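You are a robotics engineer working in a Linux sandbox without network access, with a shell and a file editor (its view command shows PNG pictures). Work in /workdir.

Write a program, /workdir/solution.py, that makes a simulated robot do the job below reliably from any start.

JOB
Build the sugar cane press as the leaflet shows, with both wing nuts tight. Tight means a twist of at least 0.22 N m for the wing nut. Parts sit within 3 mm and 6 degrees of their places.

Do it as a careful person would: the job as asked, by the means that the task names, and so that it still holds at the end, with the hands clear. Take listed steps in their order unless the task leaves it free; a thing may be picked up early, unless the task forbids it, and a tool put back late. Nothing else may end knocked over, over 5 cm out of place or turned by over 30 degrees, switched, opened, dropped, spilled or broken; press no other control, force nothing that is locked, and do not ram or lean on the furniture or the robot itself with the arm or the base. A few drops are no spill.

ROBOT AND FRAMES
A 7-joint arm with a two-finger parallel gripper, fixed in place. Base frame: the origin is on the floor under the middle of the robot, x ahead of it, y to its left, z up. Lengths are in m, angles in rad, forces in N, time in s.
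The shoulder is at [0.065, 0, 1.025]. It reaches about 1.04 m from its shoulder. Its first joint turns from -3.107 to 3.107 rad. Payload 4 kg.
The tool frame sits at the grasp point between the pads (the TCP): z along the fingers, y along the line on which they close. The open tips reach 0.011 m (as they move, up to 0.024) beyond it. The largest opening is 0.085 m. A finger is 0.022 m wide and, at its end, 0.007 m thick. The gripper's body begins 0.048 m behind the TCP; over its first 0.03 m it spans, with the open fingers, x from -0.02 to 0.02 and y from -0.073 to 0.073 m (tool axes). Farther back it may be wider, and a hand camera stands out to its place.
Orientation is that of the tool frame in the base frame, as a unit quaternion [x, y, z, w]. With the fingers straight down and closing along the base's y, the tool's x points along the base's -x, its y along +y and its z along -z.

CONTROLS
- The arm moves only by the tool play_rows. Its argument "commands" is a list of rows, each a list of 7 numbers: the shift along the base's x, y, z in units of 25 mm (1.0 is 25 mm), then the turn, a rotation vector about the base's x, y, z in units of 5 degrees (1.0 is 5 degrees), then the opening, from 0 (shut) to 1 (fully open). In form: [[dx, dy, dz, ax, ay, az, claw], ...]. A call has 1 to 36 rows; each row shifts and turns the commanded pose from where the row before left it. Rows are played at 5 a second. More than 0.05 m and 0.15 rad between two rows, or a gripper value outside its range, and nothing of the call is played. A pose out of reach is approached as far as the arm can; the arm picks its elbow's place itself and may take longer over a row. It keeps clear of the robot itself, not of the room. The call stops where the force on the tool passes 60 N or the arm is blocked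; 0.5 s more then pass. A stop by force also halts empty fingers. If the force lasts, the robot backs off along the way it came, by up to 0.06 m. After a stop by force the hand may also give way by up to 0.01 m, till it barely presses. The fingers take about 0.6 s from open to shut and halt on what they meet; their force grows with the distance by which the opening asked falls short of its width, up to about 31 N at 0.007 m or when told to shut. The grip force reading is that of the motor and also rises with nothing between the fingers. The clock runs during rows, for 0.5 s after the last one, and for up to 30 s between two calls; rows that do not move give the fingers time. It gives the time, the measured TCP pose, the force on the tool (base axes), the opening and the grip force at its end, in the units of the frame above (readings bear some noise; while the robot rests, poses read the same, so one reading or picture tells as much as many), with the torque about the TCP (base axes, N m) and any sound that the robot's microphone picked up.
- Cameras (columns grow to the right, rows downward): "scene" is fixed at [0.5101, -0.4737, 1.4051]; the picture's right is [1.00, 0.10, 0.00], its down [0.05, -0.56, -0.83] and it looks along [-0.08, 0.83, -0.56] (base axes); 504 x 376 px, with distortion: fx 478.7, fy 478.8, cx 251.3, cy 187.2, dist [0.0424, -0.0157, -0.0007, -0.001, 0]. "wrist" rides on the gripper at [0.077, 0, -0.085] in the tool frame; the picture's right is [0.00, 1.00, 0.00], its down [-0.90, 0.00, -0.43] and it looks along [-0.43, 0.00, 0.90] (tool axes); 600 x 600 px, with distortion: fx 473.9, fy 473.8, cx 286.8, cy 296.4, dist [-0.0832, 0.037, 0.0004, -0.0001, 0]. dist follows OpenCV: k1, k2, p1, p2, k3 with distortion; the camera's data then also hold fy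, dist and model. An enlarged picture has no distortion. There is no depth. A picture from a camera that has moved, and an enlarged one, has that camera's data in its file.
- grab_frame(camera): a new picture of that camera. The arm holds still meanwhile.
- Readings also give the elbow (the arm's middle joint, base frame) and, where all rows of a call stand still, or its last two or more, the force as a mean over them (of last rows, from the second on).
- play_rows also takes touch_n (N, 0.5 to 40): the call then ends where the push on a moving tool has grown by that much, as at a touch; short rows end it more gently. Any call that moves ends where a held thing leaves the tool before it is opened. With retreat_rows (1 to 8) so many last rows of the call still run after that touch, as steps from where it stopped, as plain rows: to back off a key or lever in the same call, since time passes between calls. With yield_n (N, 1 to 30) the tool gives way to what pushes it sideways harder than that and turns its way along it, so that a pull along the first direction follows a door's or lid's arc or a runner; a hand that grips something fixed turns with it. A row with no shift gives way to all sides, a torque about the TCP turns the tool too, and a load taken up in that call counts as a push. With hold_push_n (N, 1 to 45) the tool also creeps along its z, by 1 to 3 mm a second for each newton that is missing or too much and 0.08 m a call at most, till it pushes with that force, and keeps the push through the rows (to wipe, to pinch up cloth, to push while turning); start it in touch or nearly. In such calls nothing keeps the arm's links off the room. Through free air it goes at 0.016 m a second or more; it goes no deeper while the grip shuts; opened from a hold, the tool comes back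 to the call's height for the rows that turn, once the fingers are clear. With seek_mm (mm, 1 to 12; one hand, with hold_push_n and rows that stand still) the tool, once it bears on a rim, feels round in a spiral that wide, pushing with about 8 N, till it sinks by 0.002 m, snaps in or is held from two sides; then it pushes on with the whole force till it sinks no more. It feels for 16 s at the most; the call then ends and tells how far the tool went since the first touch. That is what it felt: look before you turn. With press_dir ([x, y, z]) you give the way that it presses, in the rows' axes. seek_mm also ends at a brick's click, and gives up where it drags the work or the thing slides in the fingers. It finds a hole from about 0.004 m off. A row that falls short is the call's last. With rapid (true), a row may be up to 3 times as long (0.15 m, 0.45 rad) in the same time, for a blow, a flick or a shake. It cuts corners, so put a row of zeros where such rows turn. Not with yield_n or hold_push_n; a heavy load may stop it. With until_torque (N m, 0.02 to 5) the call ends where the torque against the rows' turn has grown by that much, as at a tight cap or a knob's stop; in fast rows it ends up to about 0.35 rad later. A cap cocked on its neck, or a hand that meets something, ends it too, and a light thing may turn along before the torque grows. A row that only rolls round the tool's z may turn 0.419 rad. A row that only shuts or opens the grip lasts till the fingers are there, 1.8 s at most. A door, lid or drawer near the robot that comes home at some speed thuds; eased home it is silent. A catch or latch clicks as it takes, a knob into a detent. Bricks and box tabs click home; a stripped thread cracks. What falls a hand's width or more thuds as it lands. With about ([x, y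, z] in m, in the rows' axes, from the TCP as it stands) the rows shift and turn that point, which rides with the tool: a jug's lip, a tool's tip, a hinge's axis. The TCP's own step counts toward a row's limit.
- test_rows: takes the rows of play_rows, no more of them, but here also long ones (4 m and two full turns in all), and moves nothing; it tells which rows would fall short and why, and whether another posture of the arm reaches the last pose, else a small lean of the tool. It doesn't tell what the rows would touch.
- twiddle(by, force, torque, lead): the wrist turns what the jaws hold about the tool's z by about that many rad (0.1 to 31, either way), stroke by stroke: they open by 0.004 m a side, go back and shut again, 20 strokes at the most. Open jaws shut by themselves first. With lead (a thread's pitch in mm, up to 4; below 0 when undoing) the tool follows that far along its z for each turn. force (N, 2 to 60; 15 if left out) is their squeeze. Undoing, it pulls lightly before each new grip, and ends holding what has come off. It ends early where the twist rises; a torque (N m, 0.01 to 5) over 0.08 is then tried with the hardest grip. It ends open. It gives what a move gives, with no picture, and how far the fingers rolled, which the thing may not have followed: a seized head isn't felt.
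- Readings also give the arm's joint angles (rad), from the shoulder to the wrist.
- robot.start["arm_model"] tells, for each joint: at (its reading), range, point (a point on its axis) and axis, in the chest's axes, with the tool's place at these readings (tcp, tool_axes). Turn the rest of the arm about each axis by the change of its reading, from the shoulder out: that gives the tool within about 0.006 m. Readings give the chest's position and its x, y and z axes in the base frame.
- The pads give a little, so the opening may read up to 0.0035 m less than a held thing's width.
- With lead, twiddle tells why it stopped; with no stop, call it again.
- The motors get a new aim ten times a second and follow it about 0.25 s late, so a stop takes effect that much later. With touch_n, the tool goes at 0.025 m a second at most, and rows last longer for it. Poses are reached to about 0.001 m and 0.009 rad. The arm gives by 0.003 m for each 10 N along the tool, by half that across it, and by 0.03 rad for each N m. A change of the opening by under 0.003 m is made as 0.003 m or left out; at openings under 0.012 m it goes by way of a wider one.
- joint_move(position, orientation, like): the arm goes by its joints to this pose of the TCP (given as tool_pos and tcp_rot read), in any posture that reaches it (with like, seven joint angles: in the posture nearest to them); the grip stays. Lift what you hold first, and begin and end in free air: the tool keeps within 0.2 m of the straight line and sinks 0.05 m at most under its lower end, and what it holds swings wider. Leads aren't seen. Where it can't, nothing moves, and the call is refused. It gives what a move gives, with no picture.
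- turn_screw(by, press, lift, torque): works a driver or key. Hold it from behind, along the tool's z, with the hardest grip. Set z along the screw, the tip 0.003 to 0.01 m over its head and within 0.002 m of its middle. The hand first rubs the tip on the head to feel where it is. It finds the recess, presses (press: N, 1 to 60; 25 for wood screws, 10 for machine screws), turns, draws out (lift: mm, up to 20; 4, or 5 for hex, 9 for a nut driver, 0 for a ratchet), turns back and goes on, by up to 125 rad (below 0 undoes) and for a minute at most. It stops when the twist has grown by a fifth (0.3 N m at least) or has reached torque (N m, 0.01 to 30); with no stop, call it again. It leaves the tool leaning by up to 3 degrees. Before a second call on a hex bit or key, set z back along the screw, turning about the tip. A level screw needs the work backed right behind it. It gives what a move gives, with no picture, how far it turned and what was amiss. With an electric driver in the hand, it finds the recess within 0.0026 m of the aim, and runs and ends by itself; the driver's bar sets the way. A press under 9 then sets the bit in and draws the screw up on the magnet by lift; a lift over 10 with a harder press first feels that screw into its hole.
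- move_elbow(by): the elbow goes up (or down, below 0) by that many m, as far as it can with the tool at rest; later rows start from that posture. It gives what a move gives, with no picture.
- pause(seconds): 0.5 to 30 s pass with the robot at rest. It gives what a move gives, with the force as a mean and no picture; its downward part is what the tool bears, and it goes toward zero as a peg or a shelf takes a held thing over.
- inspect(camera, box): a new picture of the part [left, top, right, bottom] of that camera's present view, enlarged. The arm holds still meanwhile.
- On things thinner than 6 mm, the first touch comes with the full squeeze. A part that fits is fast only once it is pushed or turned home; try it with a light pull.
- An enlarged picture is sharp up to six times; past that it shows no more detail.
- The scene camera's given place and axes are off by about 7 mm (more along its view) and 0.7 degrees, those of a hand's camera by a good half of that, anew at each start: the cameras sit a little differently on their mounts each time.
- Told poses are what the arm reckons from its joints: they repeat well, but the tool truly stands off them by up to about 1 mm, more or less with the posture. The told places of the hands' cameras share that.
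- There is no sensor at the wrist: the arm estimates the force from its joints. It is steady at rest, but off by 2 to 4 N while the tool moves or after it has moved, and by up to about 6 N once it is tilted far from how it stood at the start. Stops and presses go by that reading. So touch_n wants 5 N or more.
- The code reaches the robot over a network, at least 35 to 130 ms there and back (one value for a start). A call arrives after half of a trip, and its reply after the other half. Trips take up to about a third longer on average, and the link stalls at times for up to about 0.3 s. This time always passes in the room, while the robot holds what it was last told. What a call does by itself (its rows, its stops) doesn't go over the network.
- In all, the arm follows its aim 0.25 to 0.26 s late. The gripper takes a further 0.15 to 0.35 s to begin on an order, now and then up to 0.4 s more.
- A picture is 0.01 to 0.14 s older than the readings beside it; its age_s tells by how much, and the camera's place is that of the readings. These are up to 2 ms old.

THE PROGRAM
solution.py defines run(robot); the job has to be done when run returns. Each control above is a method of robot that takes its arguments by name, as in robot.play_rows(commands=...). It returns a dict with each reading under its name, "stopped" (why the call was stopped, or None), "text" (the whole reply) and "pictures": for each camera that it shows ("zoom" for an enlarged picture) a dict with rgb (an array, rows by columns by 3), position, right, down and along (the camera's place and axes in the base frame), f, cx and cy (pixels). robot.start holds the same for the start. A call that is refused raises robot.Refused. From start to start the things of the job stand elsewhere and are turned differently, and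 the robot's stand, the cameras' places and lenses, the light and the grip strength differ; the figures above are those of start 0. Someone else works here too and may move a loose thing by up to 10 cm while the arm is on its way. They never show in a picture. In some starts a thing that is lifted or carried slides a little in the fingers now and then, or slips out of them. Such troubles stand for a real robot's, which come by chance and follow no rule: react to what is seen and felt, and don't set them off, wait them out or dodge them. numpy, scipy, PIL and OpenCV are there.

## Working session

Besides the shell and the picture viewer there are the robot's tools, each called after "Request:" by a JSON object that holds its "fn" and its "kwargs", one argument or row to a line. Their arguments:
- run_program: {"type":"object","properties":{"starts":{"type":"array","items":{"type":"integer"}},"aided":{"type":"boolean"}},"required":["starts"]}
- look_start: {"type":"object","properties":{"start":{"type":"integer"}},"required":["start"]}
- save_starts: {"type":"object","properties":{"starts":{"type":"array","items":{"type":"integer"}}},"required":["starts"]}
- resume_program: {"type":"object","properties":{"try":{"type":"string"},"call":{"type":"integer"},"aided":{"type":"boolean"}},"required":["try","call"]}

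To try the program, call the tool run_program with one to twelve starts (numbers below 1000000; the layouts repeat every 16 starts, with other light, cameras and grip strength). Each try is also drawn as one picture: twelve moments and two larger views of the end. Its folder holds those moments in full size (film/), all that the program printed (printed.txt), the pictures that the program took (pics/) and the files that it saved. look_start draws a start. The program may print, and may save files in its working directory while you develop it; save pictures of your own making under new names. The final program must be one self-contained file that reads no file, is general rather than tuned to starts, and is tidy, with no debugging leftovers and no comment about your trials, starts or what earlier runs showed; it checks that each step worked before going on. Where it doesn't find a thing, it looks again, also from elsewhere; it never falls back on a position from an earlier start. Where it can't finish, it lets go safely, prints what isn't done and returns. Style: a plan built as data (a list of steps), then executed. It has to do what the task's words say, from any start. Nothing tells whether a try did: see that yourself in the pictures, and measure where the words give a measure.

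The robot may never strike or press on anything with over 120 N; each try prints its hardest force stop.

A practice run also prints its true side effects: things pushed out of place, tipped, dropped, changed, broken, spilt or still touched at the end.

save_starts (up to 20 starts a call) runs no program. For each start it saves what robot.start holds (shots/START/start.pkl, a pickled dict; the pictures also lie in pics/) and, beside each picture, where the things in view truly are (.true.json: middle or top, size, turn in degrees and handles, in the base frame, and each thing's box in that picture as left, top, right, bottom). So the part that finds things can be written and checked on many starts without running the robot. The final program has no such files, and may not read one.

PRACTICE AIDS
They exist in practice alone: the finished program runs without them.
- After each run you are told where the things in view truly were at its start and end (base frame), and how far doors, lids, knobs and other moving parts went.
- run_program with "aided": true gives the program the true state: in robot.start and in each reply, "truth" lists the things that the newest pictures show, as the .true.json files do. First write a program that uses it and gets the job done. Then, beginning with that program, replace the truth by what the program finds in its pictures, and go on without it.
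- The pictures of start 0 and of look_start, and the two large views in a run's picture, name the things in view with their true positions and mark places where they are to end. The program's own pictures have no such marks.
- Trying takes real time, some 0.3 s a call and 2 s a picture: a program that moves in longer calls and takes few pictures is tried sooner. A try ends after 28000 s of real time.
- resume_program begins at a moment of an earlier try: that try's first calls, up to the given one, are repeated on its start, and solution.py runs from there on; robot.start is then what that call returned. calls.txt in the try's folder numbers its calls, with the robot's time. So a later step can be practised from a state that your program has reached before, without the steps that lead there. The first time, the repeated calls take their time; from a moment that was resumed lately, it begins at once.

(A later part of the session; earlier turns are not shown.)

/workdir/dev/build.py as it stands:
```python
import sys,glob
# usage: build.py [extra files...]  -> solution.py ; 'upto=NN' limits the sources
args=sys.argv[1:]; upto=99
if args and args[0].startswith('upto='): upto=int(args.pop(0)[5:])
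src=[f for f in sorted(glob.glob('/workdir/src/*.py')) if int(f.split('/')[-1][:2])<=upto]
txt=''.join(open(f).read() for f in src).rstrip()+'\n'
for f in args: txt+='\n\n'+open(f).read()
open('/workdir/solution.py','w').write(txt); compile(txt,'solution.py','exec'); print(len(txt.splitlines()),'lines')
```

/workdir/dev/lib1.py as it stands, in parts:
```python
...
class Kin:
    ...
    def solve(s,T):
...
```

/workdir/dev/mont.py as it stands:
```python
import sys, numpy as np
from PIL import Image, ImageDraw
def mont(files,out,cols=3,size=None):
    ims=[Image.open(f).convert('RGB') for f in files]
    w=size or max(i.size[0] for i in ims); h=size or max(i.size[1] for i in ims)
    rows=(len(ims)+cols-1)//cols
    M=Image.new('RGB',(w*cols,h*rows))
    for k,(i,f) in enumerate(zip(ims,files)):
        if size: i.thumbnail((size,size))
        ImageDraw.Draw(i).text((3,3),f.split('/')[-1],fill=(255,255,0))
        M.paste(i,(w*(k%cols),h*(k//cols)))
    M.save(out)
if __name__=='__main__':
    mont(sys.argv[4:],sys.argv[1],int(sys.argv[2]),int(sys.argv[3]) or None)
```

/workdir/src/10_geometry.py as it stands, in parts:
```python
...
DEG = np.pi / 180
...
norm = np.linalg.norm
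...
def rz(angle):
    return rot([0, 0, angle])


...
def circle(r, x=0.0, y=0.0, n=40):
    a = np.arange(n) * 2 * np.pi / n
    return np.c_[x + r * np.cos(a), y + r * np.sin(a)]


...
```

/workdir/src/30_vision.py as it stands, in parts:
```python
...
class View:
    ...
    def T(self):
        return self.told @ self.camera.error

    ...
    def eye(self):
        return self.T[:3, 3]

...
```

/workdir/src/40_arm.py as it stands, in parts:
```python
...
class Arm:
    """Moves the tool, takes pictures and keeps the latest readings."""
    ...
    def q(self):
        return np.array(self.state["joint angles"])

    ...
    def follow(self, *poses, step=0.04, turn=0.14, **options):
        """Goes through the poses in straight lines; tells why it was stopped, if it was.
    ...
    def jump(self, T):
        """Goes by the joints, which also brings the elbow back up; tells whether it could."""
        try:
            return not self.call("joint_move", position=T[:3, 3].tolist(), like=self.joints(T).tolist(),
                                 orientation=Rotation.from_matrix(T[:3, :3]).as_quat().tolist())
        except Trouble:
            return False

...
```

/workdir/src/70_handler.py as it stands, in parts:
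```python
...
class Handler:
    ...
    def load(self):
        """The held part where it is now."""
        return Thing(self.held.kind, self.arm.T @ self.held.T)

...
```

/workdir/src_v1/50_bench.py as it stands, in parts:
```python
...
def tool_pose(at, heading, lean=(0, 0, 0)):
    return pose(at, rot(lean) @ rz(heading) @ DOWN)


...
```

View /workdir/runs/038_start36/film.png

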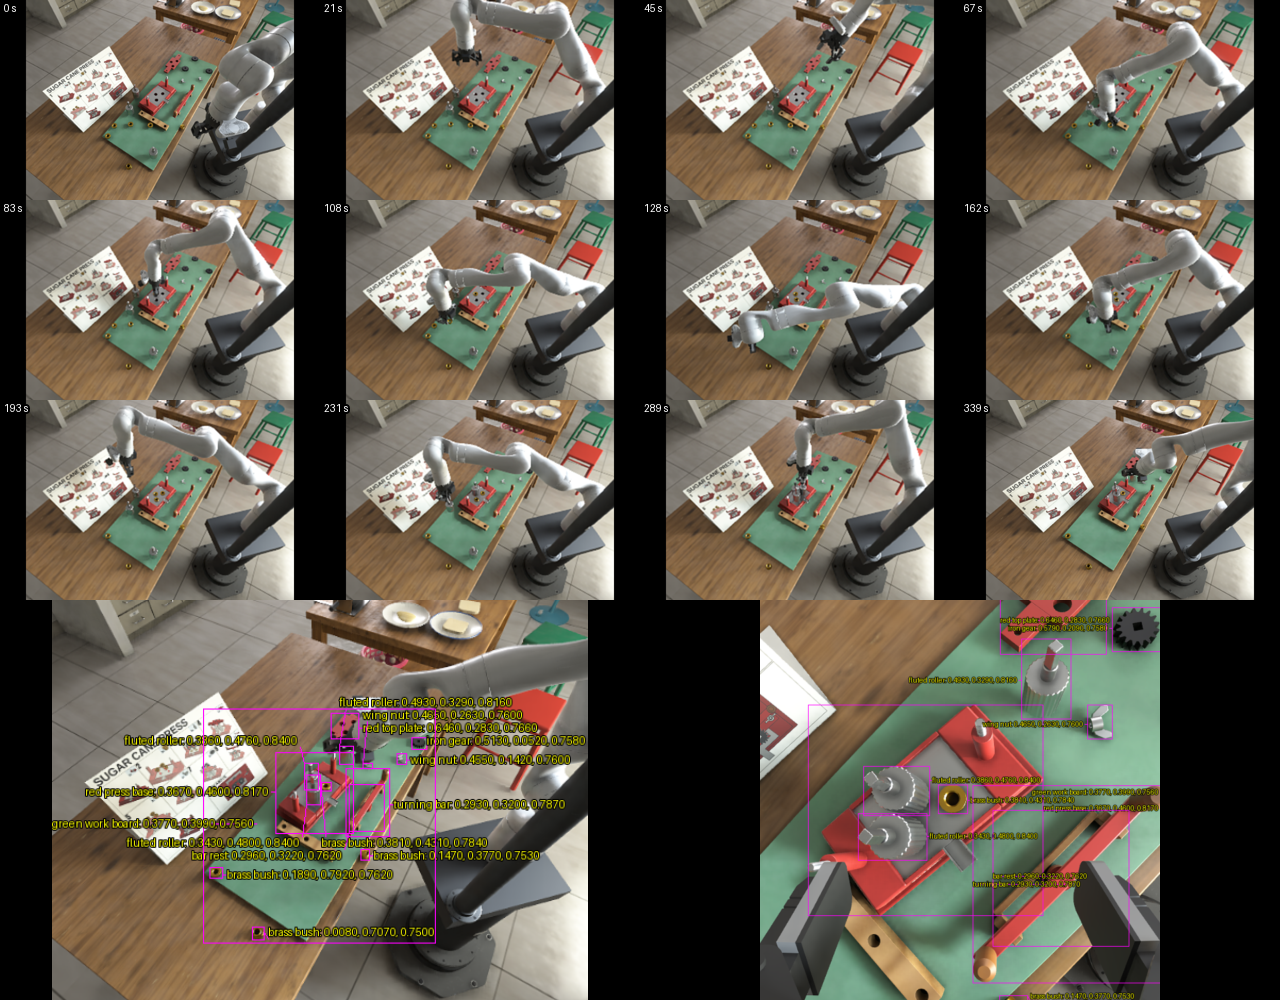

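```bash
cd /workdir && python3 dev/mont.py /tmp/m.png 3 540 runs/038_start36/film/00_0s.png runs/038_start36/film/01_21s.png runs/038_start36/film/11_339s.png runs/037_start36/pics/000_scene.png runs/037_start32/pics/000_scene.png runs/037_start33/pics/000_scene.png; python3 - <<'E'
import json,glob,pickle,numpy as np
np.set_printoptions(precision=3,suppress=True)
for s in sorted(glob.glob('/workdir/shots/*/start.pkl'),key=lambda p:int(p.split('/')[-2])):
    st=pickle.load(open(s,'rb')); p=st['pictures']['scene']
    print(s.split('/')[-2],np.array(p['position']),np.array(p['along']),st['chest position'],np.array(st['arm_model']['point'][0]))
print(st.keys()); print(st['text'])
print(open('/workdir/runs/037_start36/pics/000_scene.json').read())
E
```

```text
0 [ 0.51  -0.474  1.405] [-0.081  0.826 -0.558] [0.0001, -0.0001, 1.0248] [ 0.06   0.    -0.128]
1 [-1.154  0.536  1.797] [ 0.845 -0.015 -0.534] [0.0002, -0.0001, 1.025] [ 0.06   0.    -0.128]
2 [ 0.588 -0.403  1.524] [-0.21   0.688 -0.694] [-0.0, -0.0002, 1.0248] [ 0.06   0.    -0.128]
3 [ 0.454 -0.281  1.741] [-0.111  0.546 -0.83 ] [-0.0001, 0.0, 1.0248] [ 0.06   0.    -0.128]
4 [-0.245  0.5    1.699] [ 0.519 -0.043 -0.854] [0.0001, -0.0001, 1.0249] [ 0.06   0.    -0.128]
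5 [ 0.234 -0.476  1.568] [ 0.211  0.615 -0.76 ] [-0.0001, -0.0002, 1.0248] [ 0.06   0.    -0.128]
6 [0.243 0.601 1.615] [ 0.248 -0.582 -0.774] [0.0001, 0.0, 1.0249] [ 0.06   0.    -0.128]
7 [0.127 0.596 1.704] [ 0.379 -0.35  -0.857] [0.0, -0.0, 1.0247] [ 0.06   0.    -0.128]
8 [ 0.148 -0.886  1.702] [ 0.146  0.717 -0.682] [-0.0, 0.0, 1.0246] [ 0.06   0.    -0.128]
9 [ 0.489 -0.229  1.594] [-0.169  0.599 -0.783] [-0.0001, 0.0001, 1.0248] [ 0.06   0.    -0.128]
10 [ 0.103 -0.446  1.641] [ 0.329  0.495 -0.804] [0.0001, -0.0001, 1.0248] [ 0.06   0.    -0.128]
11 [-0.282  0.868  1.56 ] [ 0.481 -0.459 -0.747] [-0.0001, -0.0001, 1.0248] [ 0.06   0.    -0.128]
12 [-0.778  0.609  1.761] [ 0.754 -0.112 -0.647] [0.0, -0.0002, 1.0248] [ 0.06   0.    -0.128]
13 [0.145 0.806 1.411] [ 0.37  -0.697 -0.614] [0.0, -0.0, 1.0248] [ 0.06   0.    -0.128]
14 [-0.084  0.616  1.436] [ 0.496 -0.621 -0.607] [-0.0002, -0.0, 1.0248] [ 0.06   0.    -0.128]
15 [-0.224  0.83   1.538] [ 0.52  -0.445 -0.729] [-0.0001, -0.0, 1.0247] [ 0.06   0.    -0.128]
16 [ 0.445 -0.246  1.685] [-0.001  0.615 -0.789] [0.0001, -0.0, 1.0248] [ 0.06   0.    -0.128]
17 [-0.382  0.574  1.575] [ 0.686 -0.042 -0.726] [0.0, -0.0, 1.0247] [ 0.06   0.    -0.128]
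18 [-0.662  0.552  1.711] [ 0.762 -0.072 -0.644] [-0.0, 0.0001, 1.025] [ 0.06   0.    -0.128]
25 [-0.196  0.703  1.689] [ 0.499 -0.224 -0.837] [-0.0001, 0.0002, 1.0249] [ 0.06   0.    -0.128]
27 [ 0.532 -0.338  1.644] [-0.14   0.603 -0.785] [0.0001, -0.0, 1.0249] [ 0.06   0.    -0.128]
31 [-0.597  0.769  1.751] [ 0.672 -0.255 -0.696] [0.0, -0.0002, 1.0248] [ 0.06   0.    -0.128]
41 [-0.246  0.703  1.639] [ 0.551 -0.22  -0.805] [0.0, 0.0001, 1.0248] [ 0.06   0.    -0.128]
100 [ 0.524 -0.272  1.601] [-0.128  0.629 -0.766] [-0.0, -0.0001, 1.0248] [ 0.06   0.    -0.128]
1001 [ 0.354 -0.351  1.479] [-0.011  0.74  -0.672] [-0.0001, 0.0001, 1.0248] [ 0.06   0.    -0.128]
5003 [-0.584  0.819  1.848] [ 0.611 -0.294 -0.735] [0.0, 0.0001, 1.0248] [ 0.06   0.    -0.128]
dict_keys(['stopped', 'text', 'time_s', 'tool_pos', 'tcp_rot', 'ft_force', 'ft_torque', 'finger_gap', 'grip_force', 'joint angles', 'elbow', 'chest position', 'chest axes', 'pictures', 'arm_model'])
time_s: 0.0
tool_pos: [0.4409, 0.2838, 1.0711]
tcp_rot: [0.0, 1.0, 0.0, -0.001]
ft_force: [0.0, 0.0, 0.0]
ft_torque: [0.0, 0.0, 0.0]
finger_gap: 0.0853
grip_force: 0.0
joint angles: [0.534, 0.405, -0.166, 1.272, 0.065, 1.471, 2.449]
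elbow: [0.2052, 0.079, 1.412]
chest position: [0.0, 0.0001, 1.0248]
chest axes: [[1.0, 0.0, 0.0], [0.0, 1.0, 0.0], [0.0, 0.0, 1.0]]
{"position": [-0.2479, 0.6162, 1.6704], "right": [-0.2343, -0.9722, 0.0], "down": [-0.7969, 0.1921, -0.5727], "along": [0.5568, -0.1342, -0.8197], "f": 325.9, "cx": 251.3, "cy": 187.2, "fy": 326.0, "dist": [0.0424, -0.0157, -0.0007, -0.001, 0], "model": "radial", "age_s": 0.082}
```

View /tmp/m.png

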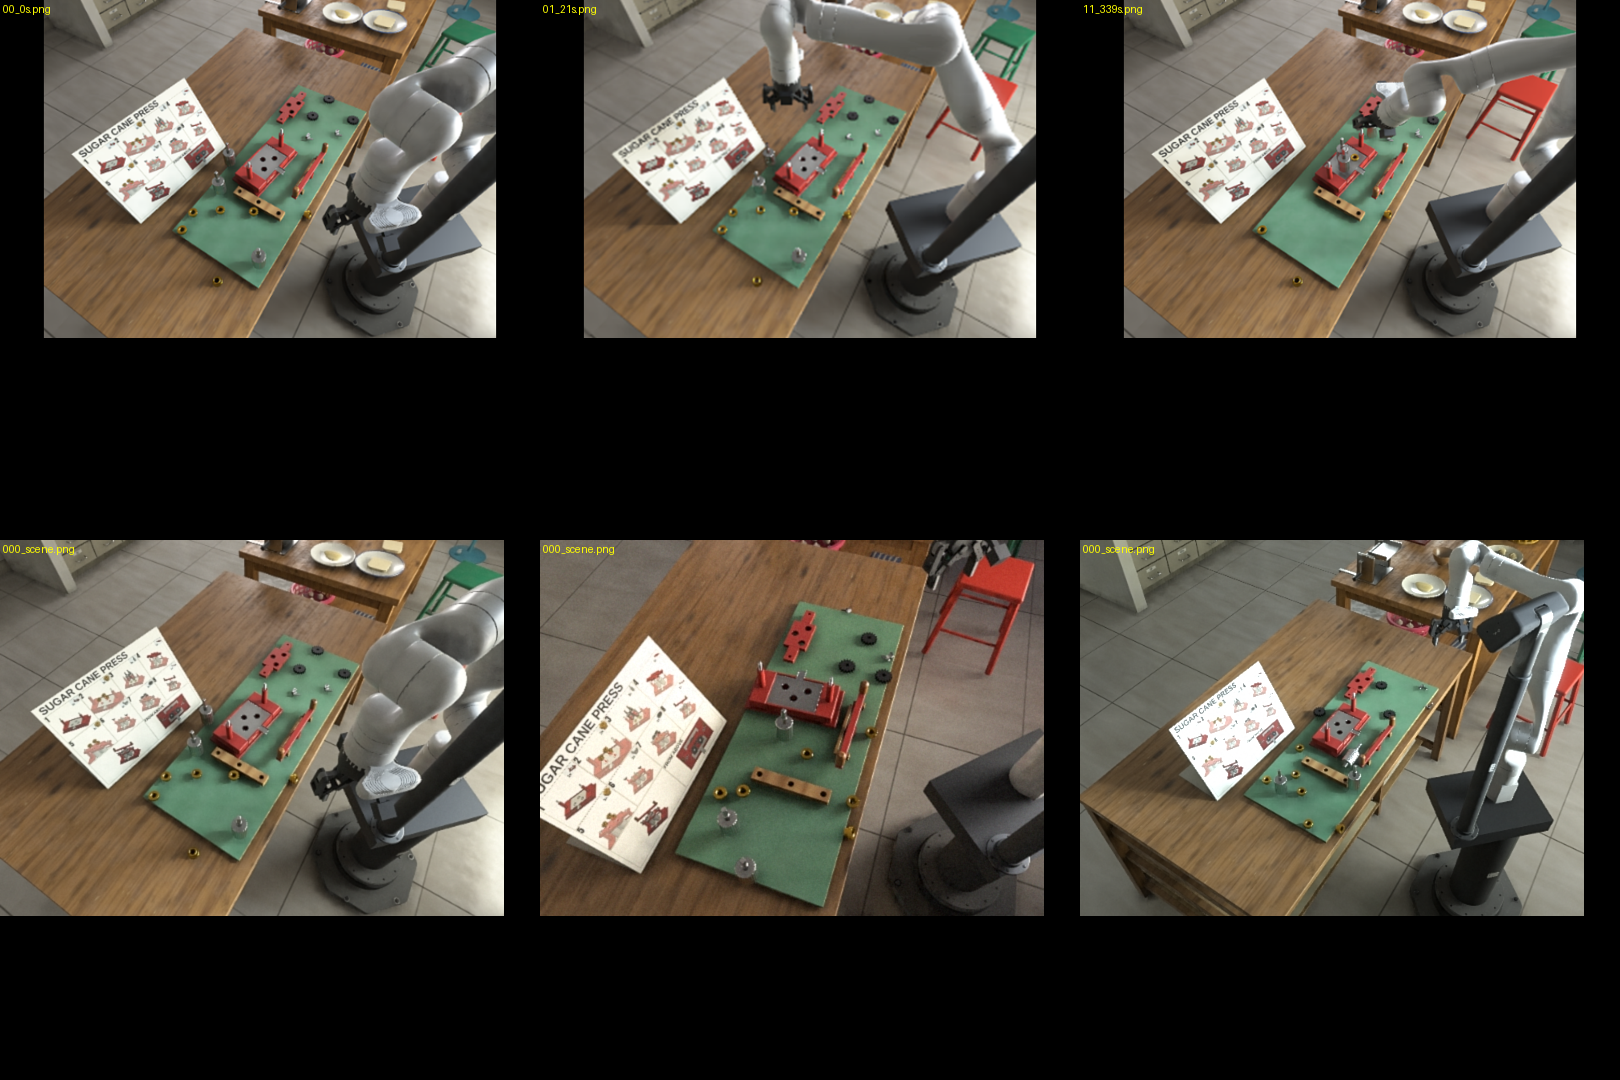

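```bash
cd /workdir && ls shots/1 shots/1/pics; python3 dev/mont.py /tmp/m.png 3 540 shots/{1,12,18,31,5003,8,15,11,14}/pics/000_scene.png
```

```text
shots/1:
pics
start.pkl

shots/1/pics:
000_scene.json
000_scene.png
000_scene.true.json
000_wrist.json
000_wrist.png
000_wrist.true.json
```

View /tmp/m.png

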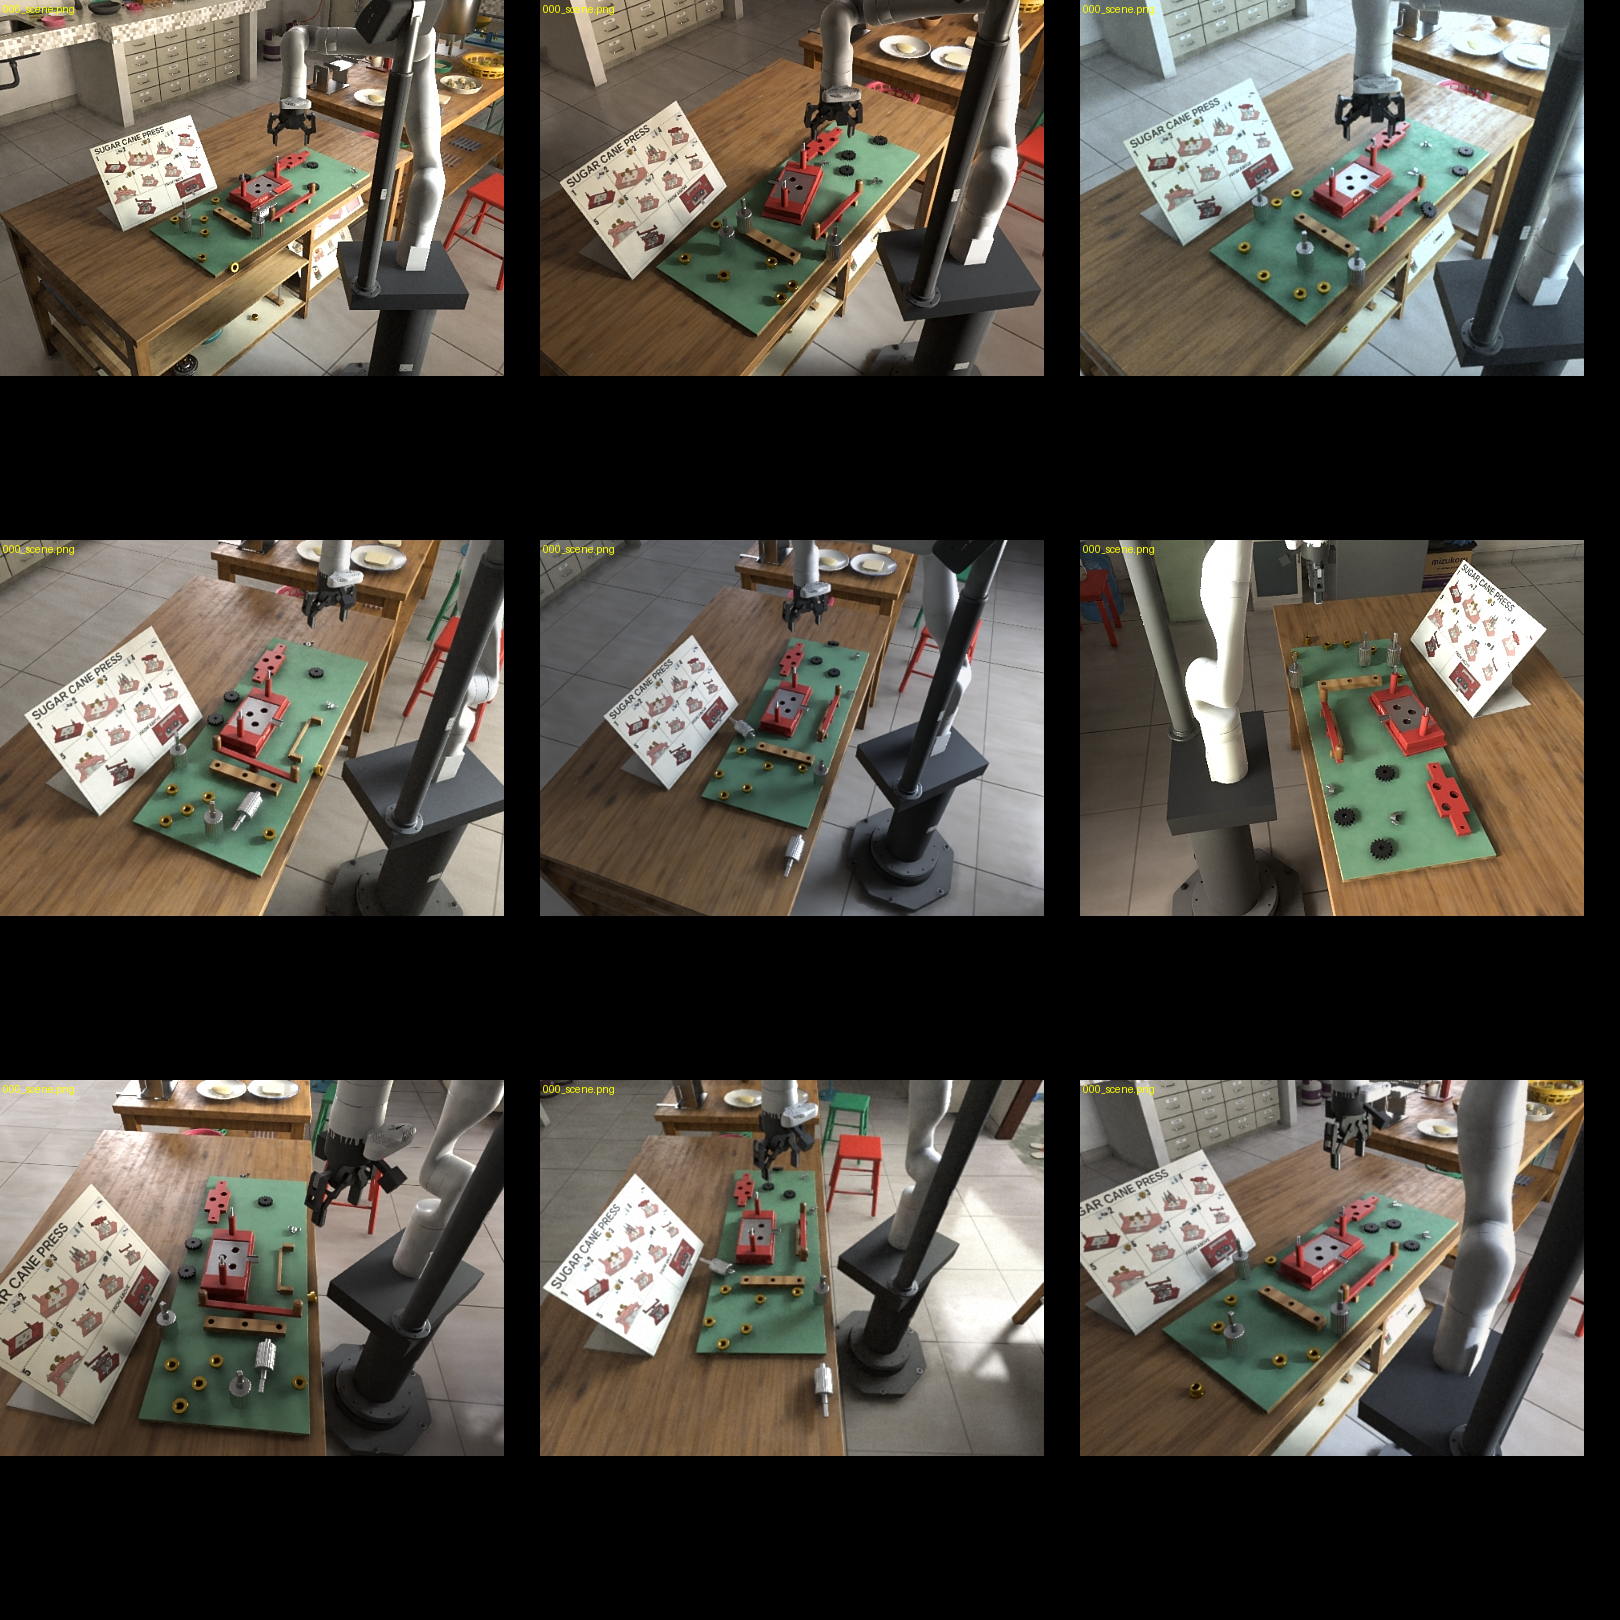

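```bash
cd /workdir && cat > /tmp/mast.py <<'E'
import json,cv2,numpy as np,sys
fs=['runs/037_start33/pics/000_scene','shots/1/pics/000_scene','shots/5003/pics/000_scene','shots/8/pics/000_scene']
box=eval(sys.argv[1]); mast=eval(sys.argv[2])
out=[]
for f in fs:
    j=json.load(open(f+'.json')); im=cv2.resize(cv2.imread(f+'.png'),None,fx=2,fy=2,interpolation=cv2.INTER_CUBIC)
    im=np.clip(255*(im/255.)**0.6,0,255).astype(np.uint8)
    R=np.array([j['right'],j['down'],j['along']]); K=np.array([[j['f'],0,j['cx']],[0,j['fy'],j['cy']],[0,0,1]])
    def P(p): return tuple((cv2.projectPoints(((np.array(p)-j['position'])@R.T)[None],np.zeros(3),np.zeros(3),K,np.array(j['dist']))[0][0,0]*2).astype(int).tolist())
    for z in np.arange(0.8,1.6,0.1): cv2.circle(im,P([*mast,z]),3,(0,0,255),-1)
    x0,x1,y0,y1,z0,z1=box
    for a in [(x,y,z) for x in(x0,x1) for y in(y0,y1) for z in (z0,z1)]:
        for b in [(x1,a[1],a[2]),(a[0],y1,a[2]),(a[0],a[1],z1)]: cv2.line(im,P(a),P(b),(0,255,255),1)
    out.append(im[:, 500:] if 'shots/8' not in f else im[:,:508])
    print(j['position'])
cv2.imwrite('/tmp/m.png',np.hstack(out))
E
python3 - <<'E'
import json,cv2,numpy as np
def ray(f,px):
    j=json.load(open('/workdir/'+f+'.json')); R=np.array([j['right'],j['down'],j['along']]); K=np.array([[j['f'],0,j['cx']],[0,j['fy'],j['cy']],[0,0,1]])
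    u=cv2.undistortPoints(np.array([[px]],float),K,np.array(j['dist']))[0,0]; d=np.r_[u,1]@R; return np.array(j['position']),d/np.linalg.norm(d)
def tri(rs):
    A=sum(np.eye(3)-np.outer(d,d) for o,d in rs); b=sum((np.eye(3)-np.outer(d,d))@o for o,d in rs); return np.linalg.solve(A,b)
print(tri([ray('shots/1/pics/000_scene',(367,289)),ray('shots/5003/pics/000_scene',(367,249)),ray('shots/8/pics/000_scene',(104,193)),ray('shots/15/pics/000_scene',(414,246))]))
E
python3 /tmp/mast.py "(-0.08,0.06,0.1,0.25,1.42,1.54)" "(-0.05,0.17)"
```

```text
[-0.05979814  0.17239034  0.74634699]
[-0.824, 0.7723, 2.1601]
[-1.1542, 0.5365, 1.7972]
[-0.5841, 0.8192, 1.8484]
[0.1483, -0.8859, 1.7021]
```

View /tmp/m.png

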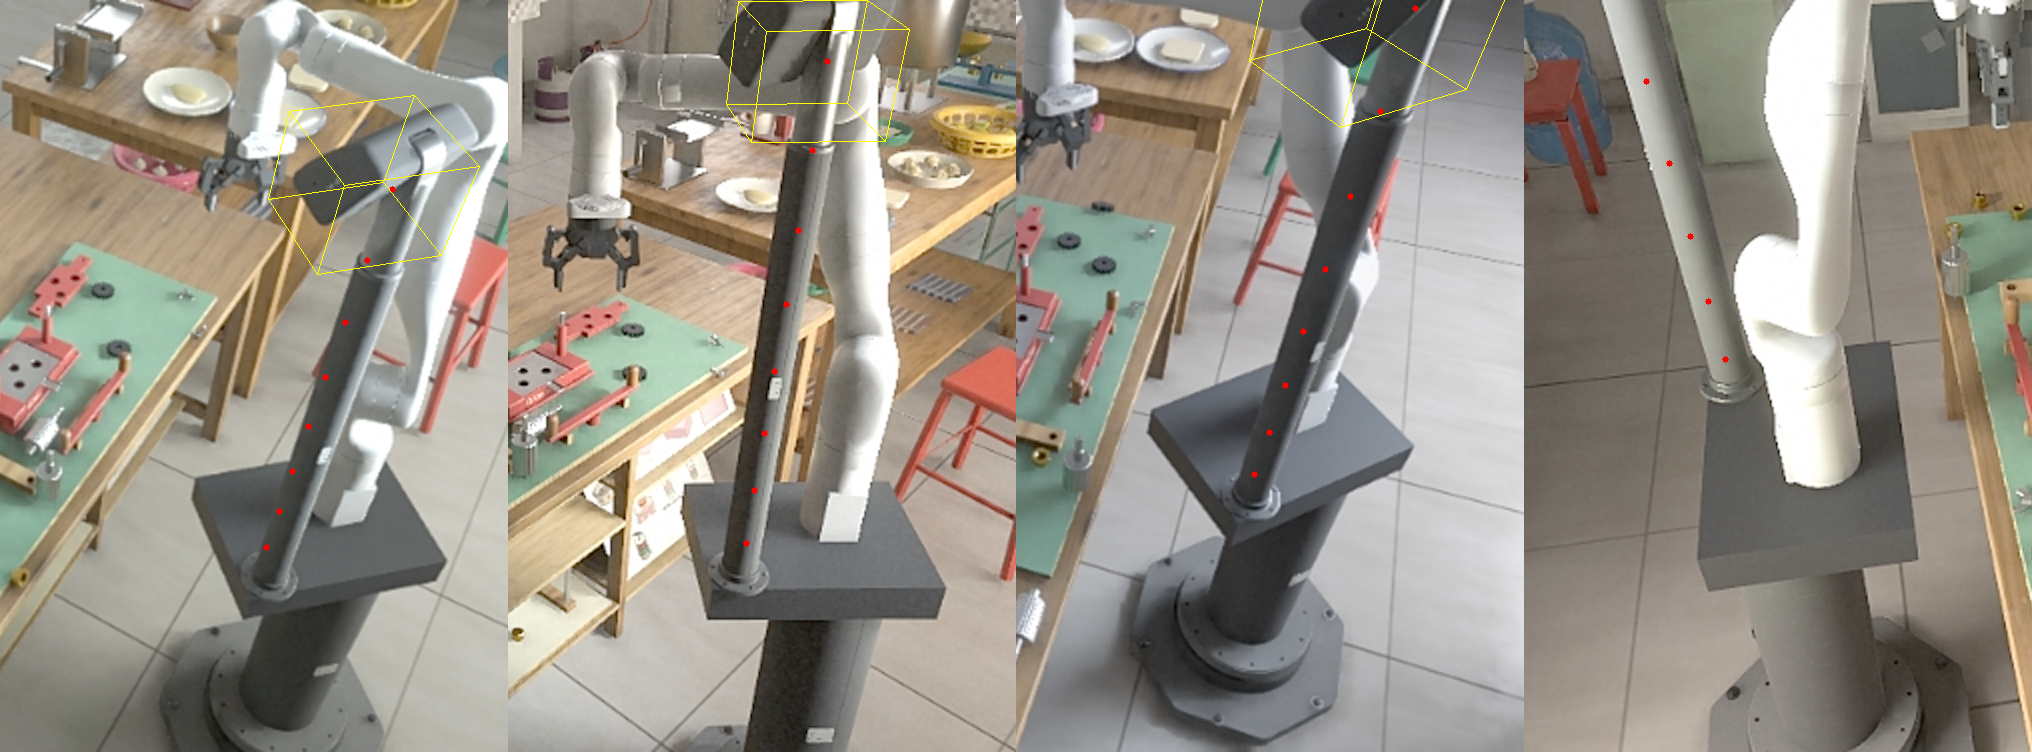

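```bash
cd /workdir && python3 - <<'E'
import cv2,numpy as np
fs=[('runs/037_start33/pics/000_scene',380,30),('shots/1/pics/000_scene',335,0),('shots/5003/pics/000_scene',380,0)]
out=[]
for f,x,y in fs:
    im=cv2.imread(f+'.png')[y:y+110,x:x+120]; im=cv2.resize(im,None,fx=5,fy=5,interpolation=cv2.INTER_CUBIC); out.append(np.clip(255*(im/255.)**0.55,0,255).astype(np.uint8))
cv2.imwrite('/tmp/m.png',np.hstack(out))
E
```

```text
(no output)
```

View /tmp/m.png

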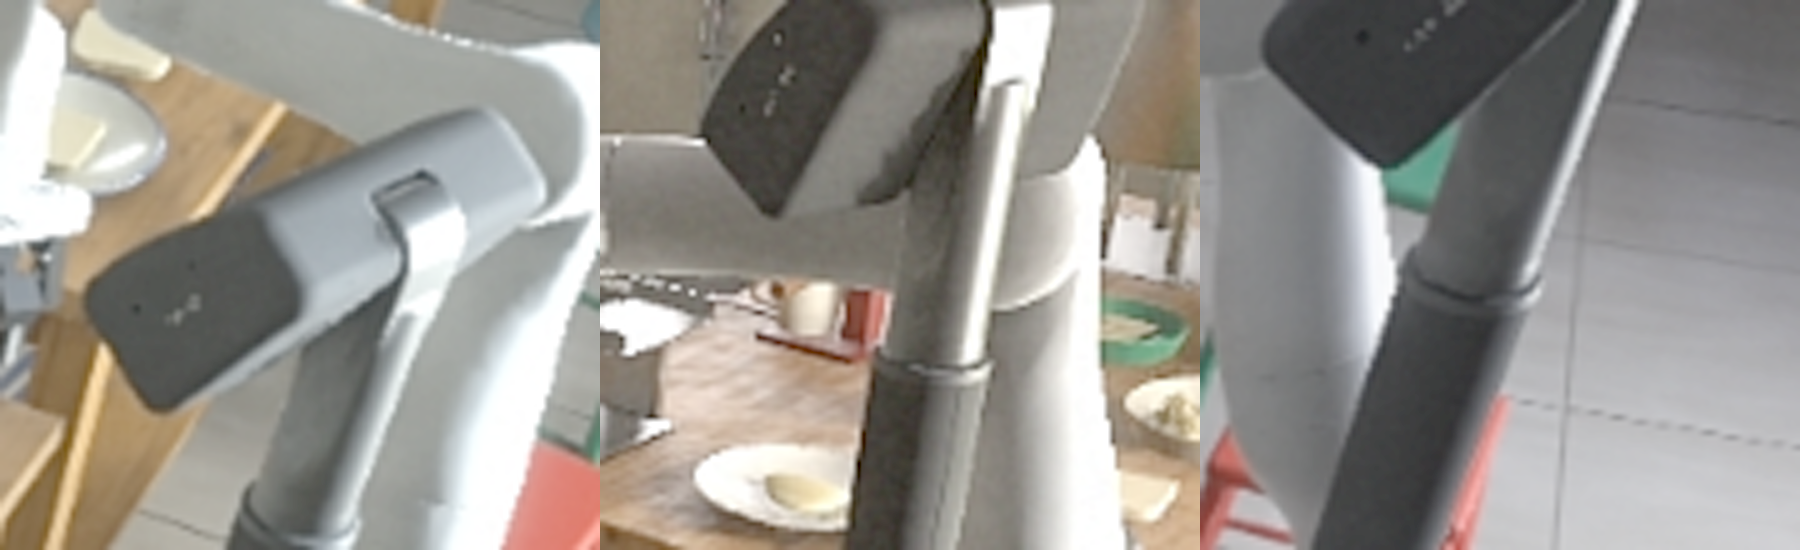

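```bash
cd /workdir && python3 - <<'E'
import json,cv2,numpy as np
np.set_printoptions(precision=3,suppress=True)
def ray(f,px):
    j=json.load(open('/workdir/'+f+'.json')); R=np.array([j['right'],j['down'],j['along']]); K=np.array([[j['f'],0,j['cx']],[0,j['fy'],j['cy']],[0,0,1]])
    u=cv2.undistortPoints(np.array([[px]],float),K,np.array(j['dist']))[0,0]; d=np.r_[u,1]@R; return np.array(j['position']),d/np.linalg.norm(d)
def tri(rs):
    A=sum(np.eye(3)-np.outer(d,d) for o,d in rs); b=sum((np.eye(3)-np.outer(d,d))@o for o,d in rs); p=np.linalg.solve(A,b); return p,[round(np.linalg.norm(np.cross(p-o,d)),4) for o,d in rs]
a=lambda x,y:ray('runs/037_start33/pics/000_scene',(380+x/5,30+y/5))
b=lambda x,y:ray('shots/1/pics/000_scene',(335+x/5,y/5))
c=lambda x,y:ray('shots/5003/pics/000_scene',(380+x/5,y/5))
print('A',tri([a(85,300),b(100,135),c(62,50)]))
print('B',tri([a(160,412),b(175,215),c(190,168)]))
C=tri([a(303,310),b(268,55)]);print('C',C)
for nm,r in (('C2',a(548,195)),):
    o,d=r; print(nm,o+d*(C[0][2]-o[2])/d[2])
print('collar',tri([a(300,510),b(335,360),c(270,280)]))
E
```

```text
A (array([-0.026,  0.28 ,  1.506]), [np.float64(0.008), np.float64(0.0066), np.float64(0.0031)])
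B (array([-0.077,  0.259,  1.483]), [np.float64(0.0048), np.float64(0.0023), np.float64(0.004)])
C (array([-0.111,  0.236,  1.559]), [np.float64(0.0049), np.float64(0.0049)])
C2 [-0.057  0.095  1.559]
collar (array([-0.065,  0.174,  1.41 ]), [np.float64(0.0083), np.float64(0.0033), np.float64(0.0062)])
```

```bash
cd /workdir && cat > dev/t7.py <<'E'
def run(robot):
    arm=Arm(robot); np.set_printoptions(precision=2)
    A,B=np.array([-0.05,0.265,1.52]),np.array([0,0.125,1.52])
    def dist(p):
        t=np.clip((p-A)@(B-A)/norm(B-A)**2,0,1); return norm(p-A-t*(B-A))
    def extra():
        return [l for l in arm.state['text'].splitlines() if 'leant' in l or 'hardest' in l or 'stopped' in l or 'short' in l]
    for az in (65,78,90,100,110):
      for h in (1.0,1.1):
        d=rz(az*DEG)@[1,0,0]; P=lambda r:tool_pose([*(arm.shoulder+d*r)[:2],h],az*DEG+np.pi/2-1.5)
        ok=arm.jump(tool_pose([0.45,0.4,1.05],0.5)); ok=arm.jump(P(0.6)); print('az',az,'h',h,'jump',ok,arm.q)
        if not ok: continue
        for r in np.arange(0.57,0.29,-0.03):
            s=arm.follow(P(r),step=0.015); e=np.array(arm.state['elbow'])
            if r<0.5 or extra(): print(f'  r {r:.2f} q {arm.q[:4]} d {dist(e):.3f} err {norm(arm.T[:3,3]-P(r)[:3,3]):.3f}',extra())
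            if s: break
        arm.follow(P(0.6))
E
python3 dev/build.py dev/t7.py
```

```text
1905 lines
```

Request:
{"fn": "run_program", "kwargs": {
  "starts": [0]
}}

```text
start 0: the program ran to its end; ended at 456 s after 130 calls; force stops 0; side effects: none; picture: runs/039_start0/film.png
truly, at the start (base frame, m): red press base middle [0.524, 0.402, 0.817], turned 48.0 degrees; brass bush middle [0.332, 0.282, 0.762], turned 78.0 degrees; brass bush middle [0.189, 0.421, 0.762], turned -93.0 degrees; fluted roller middle [0.42, 0.485, 0.816], turned -53.0 degrees; iron gear middle [0.622, 0.109, 0.758], turned -36.0 degrees; brass bush middle [0.133, 0.46, 0.753], turned -37.0 degrees; brass bush middle [0.348, 0.458, 0.762], turned 68.0 degrees; fluted roller middle [0.144, 0.701, 0.816], turned 113.0 degrees; iron gear middle [0.479, 0.148, 0.758], turned -176.0 degrees; brass bush middle [0.344, 0.689, 0.762], turned -135.0 degrees; brass bush middle [0.325, 0.638, 0.762], turned -142.0 degrees; fluted roller middle [0.254, 0.696, 0.816], turned -87.0 degrees; iron gear middle [0.557, 0.222, 0.758], turned 59.0 degrees; red top plate middle [0.718, 0.293, 0.766], turned -45.0 degrees; turning bar middle [0.364, 0.322, 0.787], turned -45.0 degrees; wing nut middle [0.535, 0.097, 0.76], turned 89.0 degrees
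truly, at the end (base frame, m): red press base middle [0.524, 0.402, 0.817], turned 48.0 degrees; brass bush middle [0.332, 0.282, 0.762], turned 78.0 degrees; brass bush middle [0.189, 0.421, 0.762], turned -93.0 degrees; fluted roller middle [0.42, 0.485, 0.816], turned -53.0 degrees; iron gear middle [0.622, 0.109, 0.758], turned -36.0 degrees; brass bush middle [0.133, 0.46, 0.753], turned -37.0 degrees; brass bush middle [0.348, 0.458, 0.762], turned 68.0 degrees; fluted roller middle [0.144, 0.701, 0.816], turned 113.0 degrees; iron gear middle [0.479, 0.148, 0.758], turned -176.0 degrees; brass bush middle [0.344, 0.689, 0.762], turned -135.0 degrees; brass bush middle [0.325, 0.638, 0.762], turned -142.0 degrees; fluted roller middle [0.254, 0.696, 0.816], turned -87.0 degrees; iron gear middle [0.557, 0.222, 0.758], turned 59.0 degrees; red top plate middle [0.718, 0.293, 0.766], turned -45.0 degrees; turning bar middle [0.364, 0.322, 0.787], turned -45.0 degrees; wing nut middle [0.535, 0.097, 0.76], turned 89.0 degrees
's body; short by 0.014 m and 0.0 rad)"]
  r 0.36 q [1.94 0.72 0.06 0.95] d 0.179 err 0.231 ["out of reach, approached as far as the arm can: row 1 (row 1: the arm would meet the robot's body; short by 0.014 m and 0.0 rad)"]
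  r 0.33 q [1.94 0.72 0.06 0.95] d 0.179 err 0.261 ["out of reach, approached as far as the arm can: row 1 (row 1: the arm would meet the robot's body; short by 0.014 m and 0.0 rad)"]
  r 0.30 q [1.94 0.72 0.06 0.95] d 0.179 err 0.291 ["out of reach, approached as far as the arm can: row 1 (row 1: the arm would meet the robot's body; short by 0.015 m and 0.0 rad)"]
az 110 h 1.1 jump True [ 1.94  0.78  0.08  0.51 -0.06  1.85 -3.04]
  r 0.57 q [1.94 0.71 0.08 0.64] d 0.178 err 0.014 ["out of reach, approached as far as the arm can: row 2 (row 2: the arm would meet the robot's body; short by 0.014 m and 0.0 rad)"]
  r 0.54 q [1.94 0.72 0.08 0.64] d 0.178 err 0.044 ["out of reach, approached as far as the arm can: row 1 (row 1: the arm would meet the robot's body; short by 0.015 m and 0.0 rad)"]
  r 0.51 q [1.94 0.72 0.08 0.64] d 0.178 err 0.074 ["out of reach, approached as far as the arm can: row 1 (row 1: the arm would meet the robot's body; short by 0.015 m and 0.0 rad)"]
  r 0.48 q [1.94 0.72 0.08 0.64] d 0.178 err 0.104 ["out of reach, approached as far as the arm can: row 1 (row 1: the arm would meet the robot's body; short by 0.015 m and 0.0 rad)"]
  r 0.45 q [1.94 0.72 0.08 0.64] d 0.178 err 0.134 ["out of reach, approached as far as the arm can: row 1 (row 1: the arm would meet the robot's body; short by 0.015 m and 0.0 rad)"]
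  r 0.42 q [1.94 0.72 0.08 0.64] d 0.178 err 0.164 ["out of reach, approached as far as the arm can: row 1 (row 1: the arm would meet the robot's body; short by 0.015 m and 0.0 rad)"]
  r 0.39 q [1.94 0.72 0.08 0.64] d 0.178 err 0.194 ["out of reach, approached as far as the arm can: row 1 (row 1: the arm would meet the robot's body; short by 0.015 m and 0.0 rad)"]
  r 0.36 q [1.94 0.72 0.08 0.64] d 0.178 err 0.224 ["out of reach, approached as far as the arm can: row 1 (row 1: the arm would meet the robot's body; short by 0.015 m and 0.0 rad)"]
  r 0.33 q [1.94 0.72 0.08 0.64] d 0.178 err 0.254 ["out of reach, approached as far as the arm can: row 1 (row 1: the arm would meet the robot's body; short by 0.015 m and 0.0 rad)"]
  r 0.30 q [1.94 0.72 0.08 0.64] d 0.178 err 0.284 ["out of reach, approached as far as the arm can: row 1 (row 1: the arm would meet the robot's body; short by 0.015 m and 0.0 rad)"]
```

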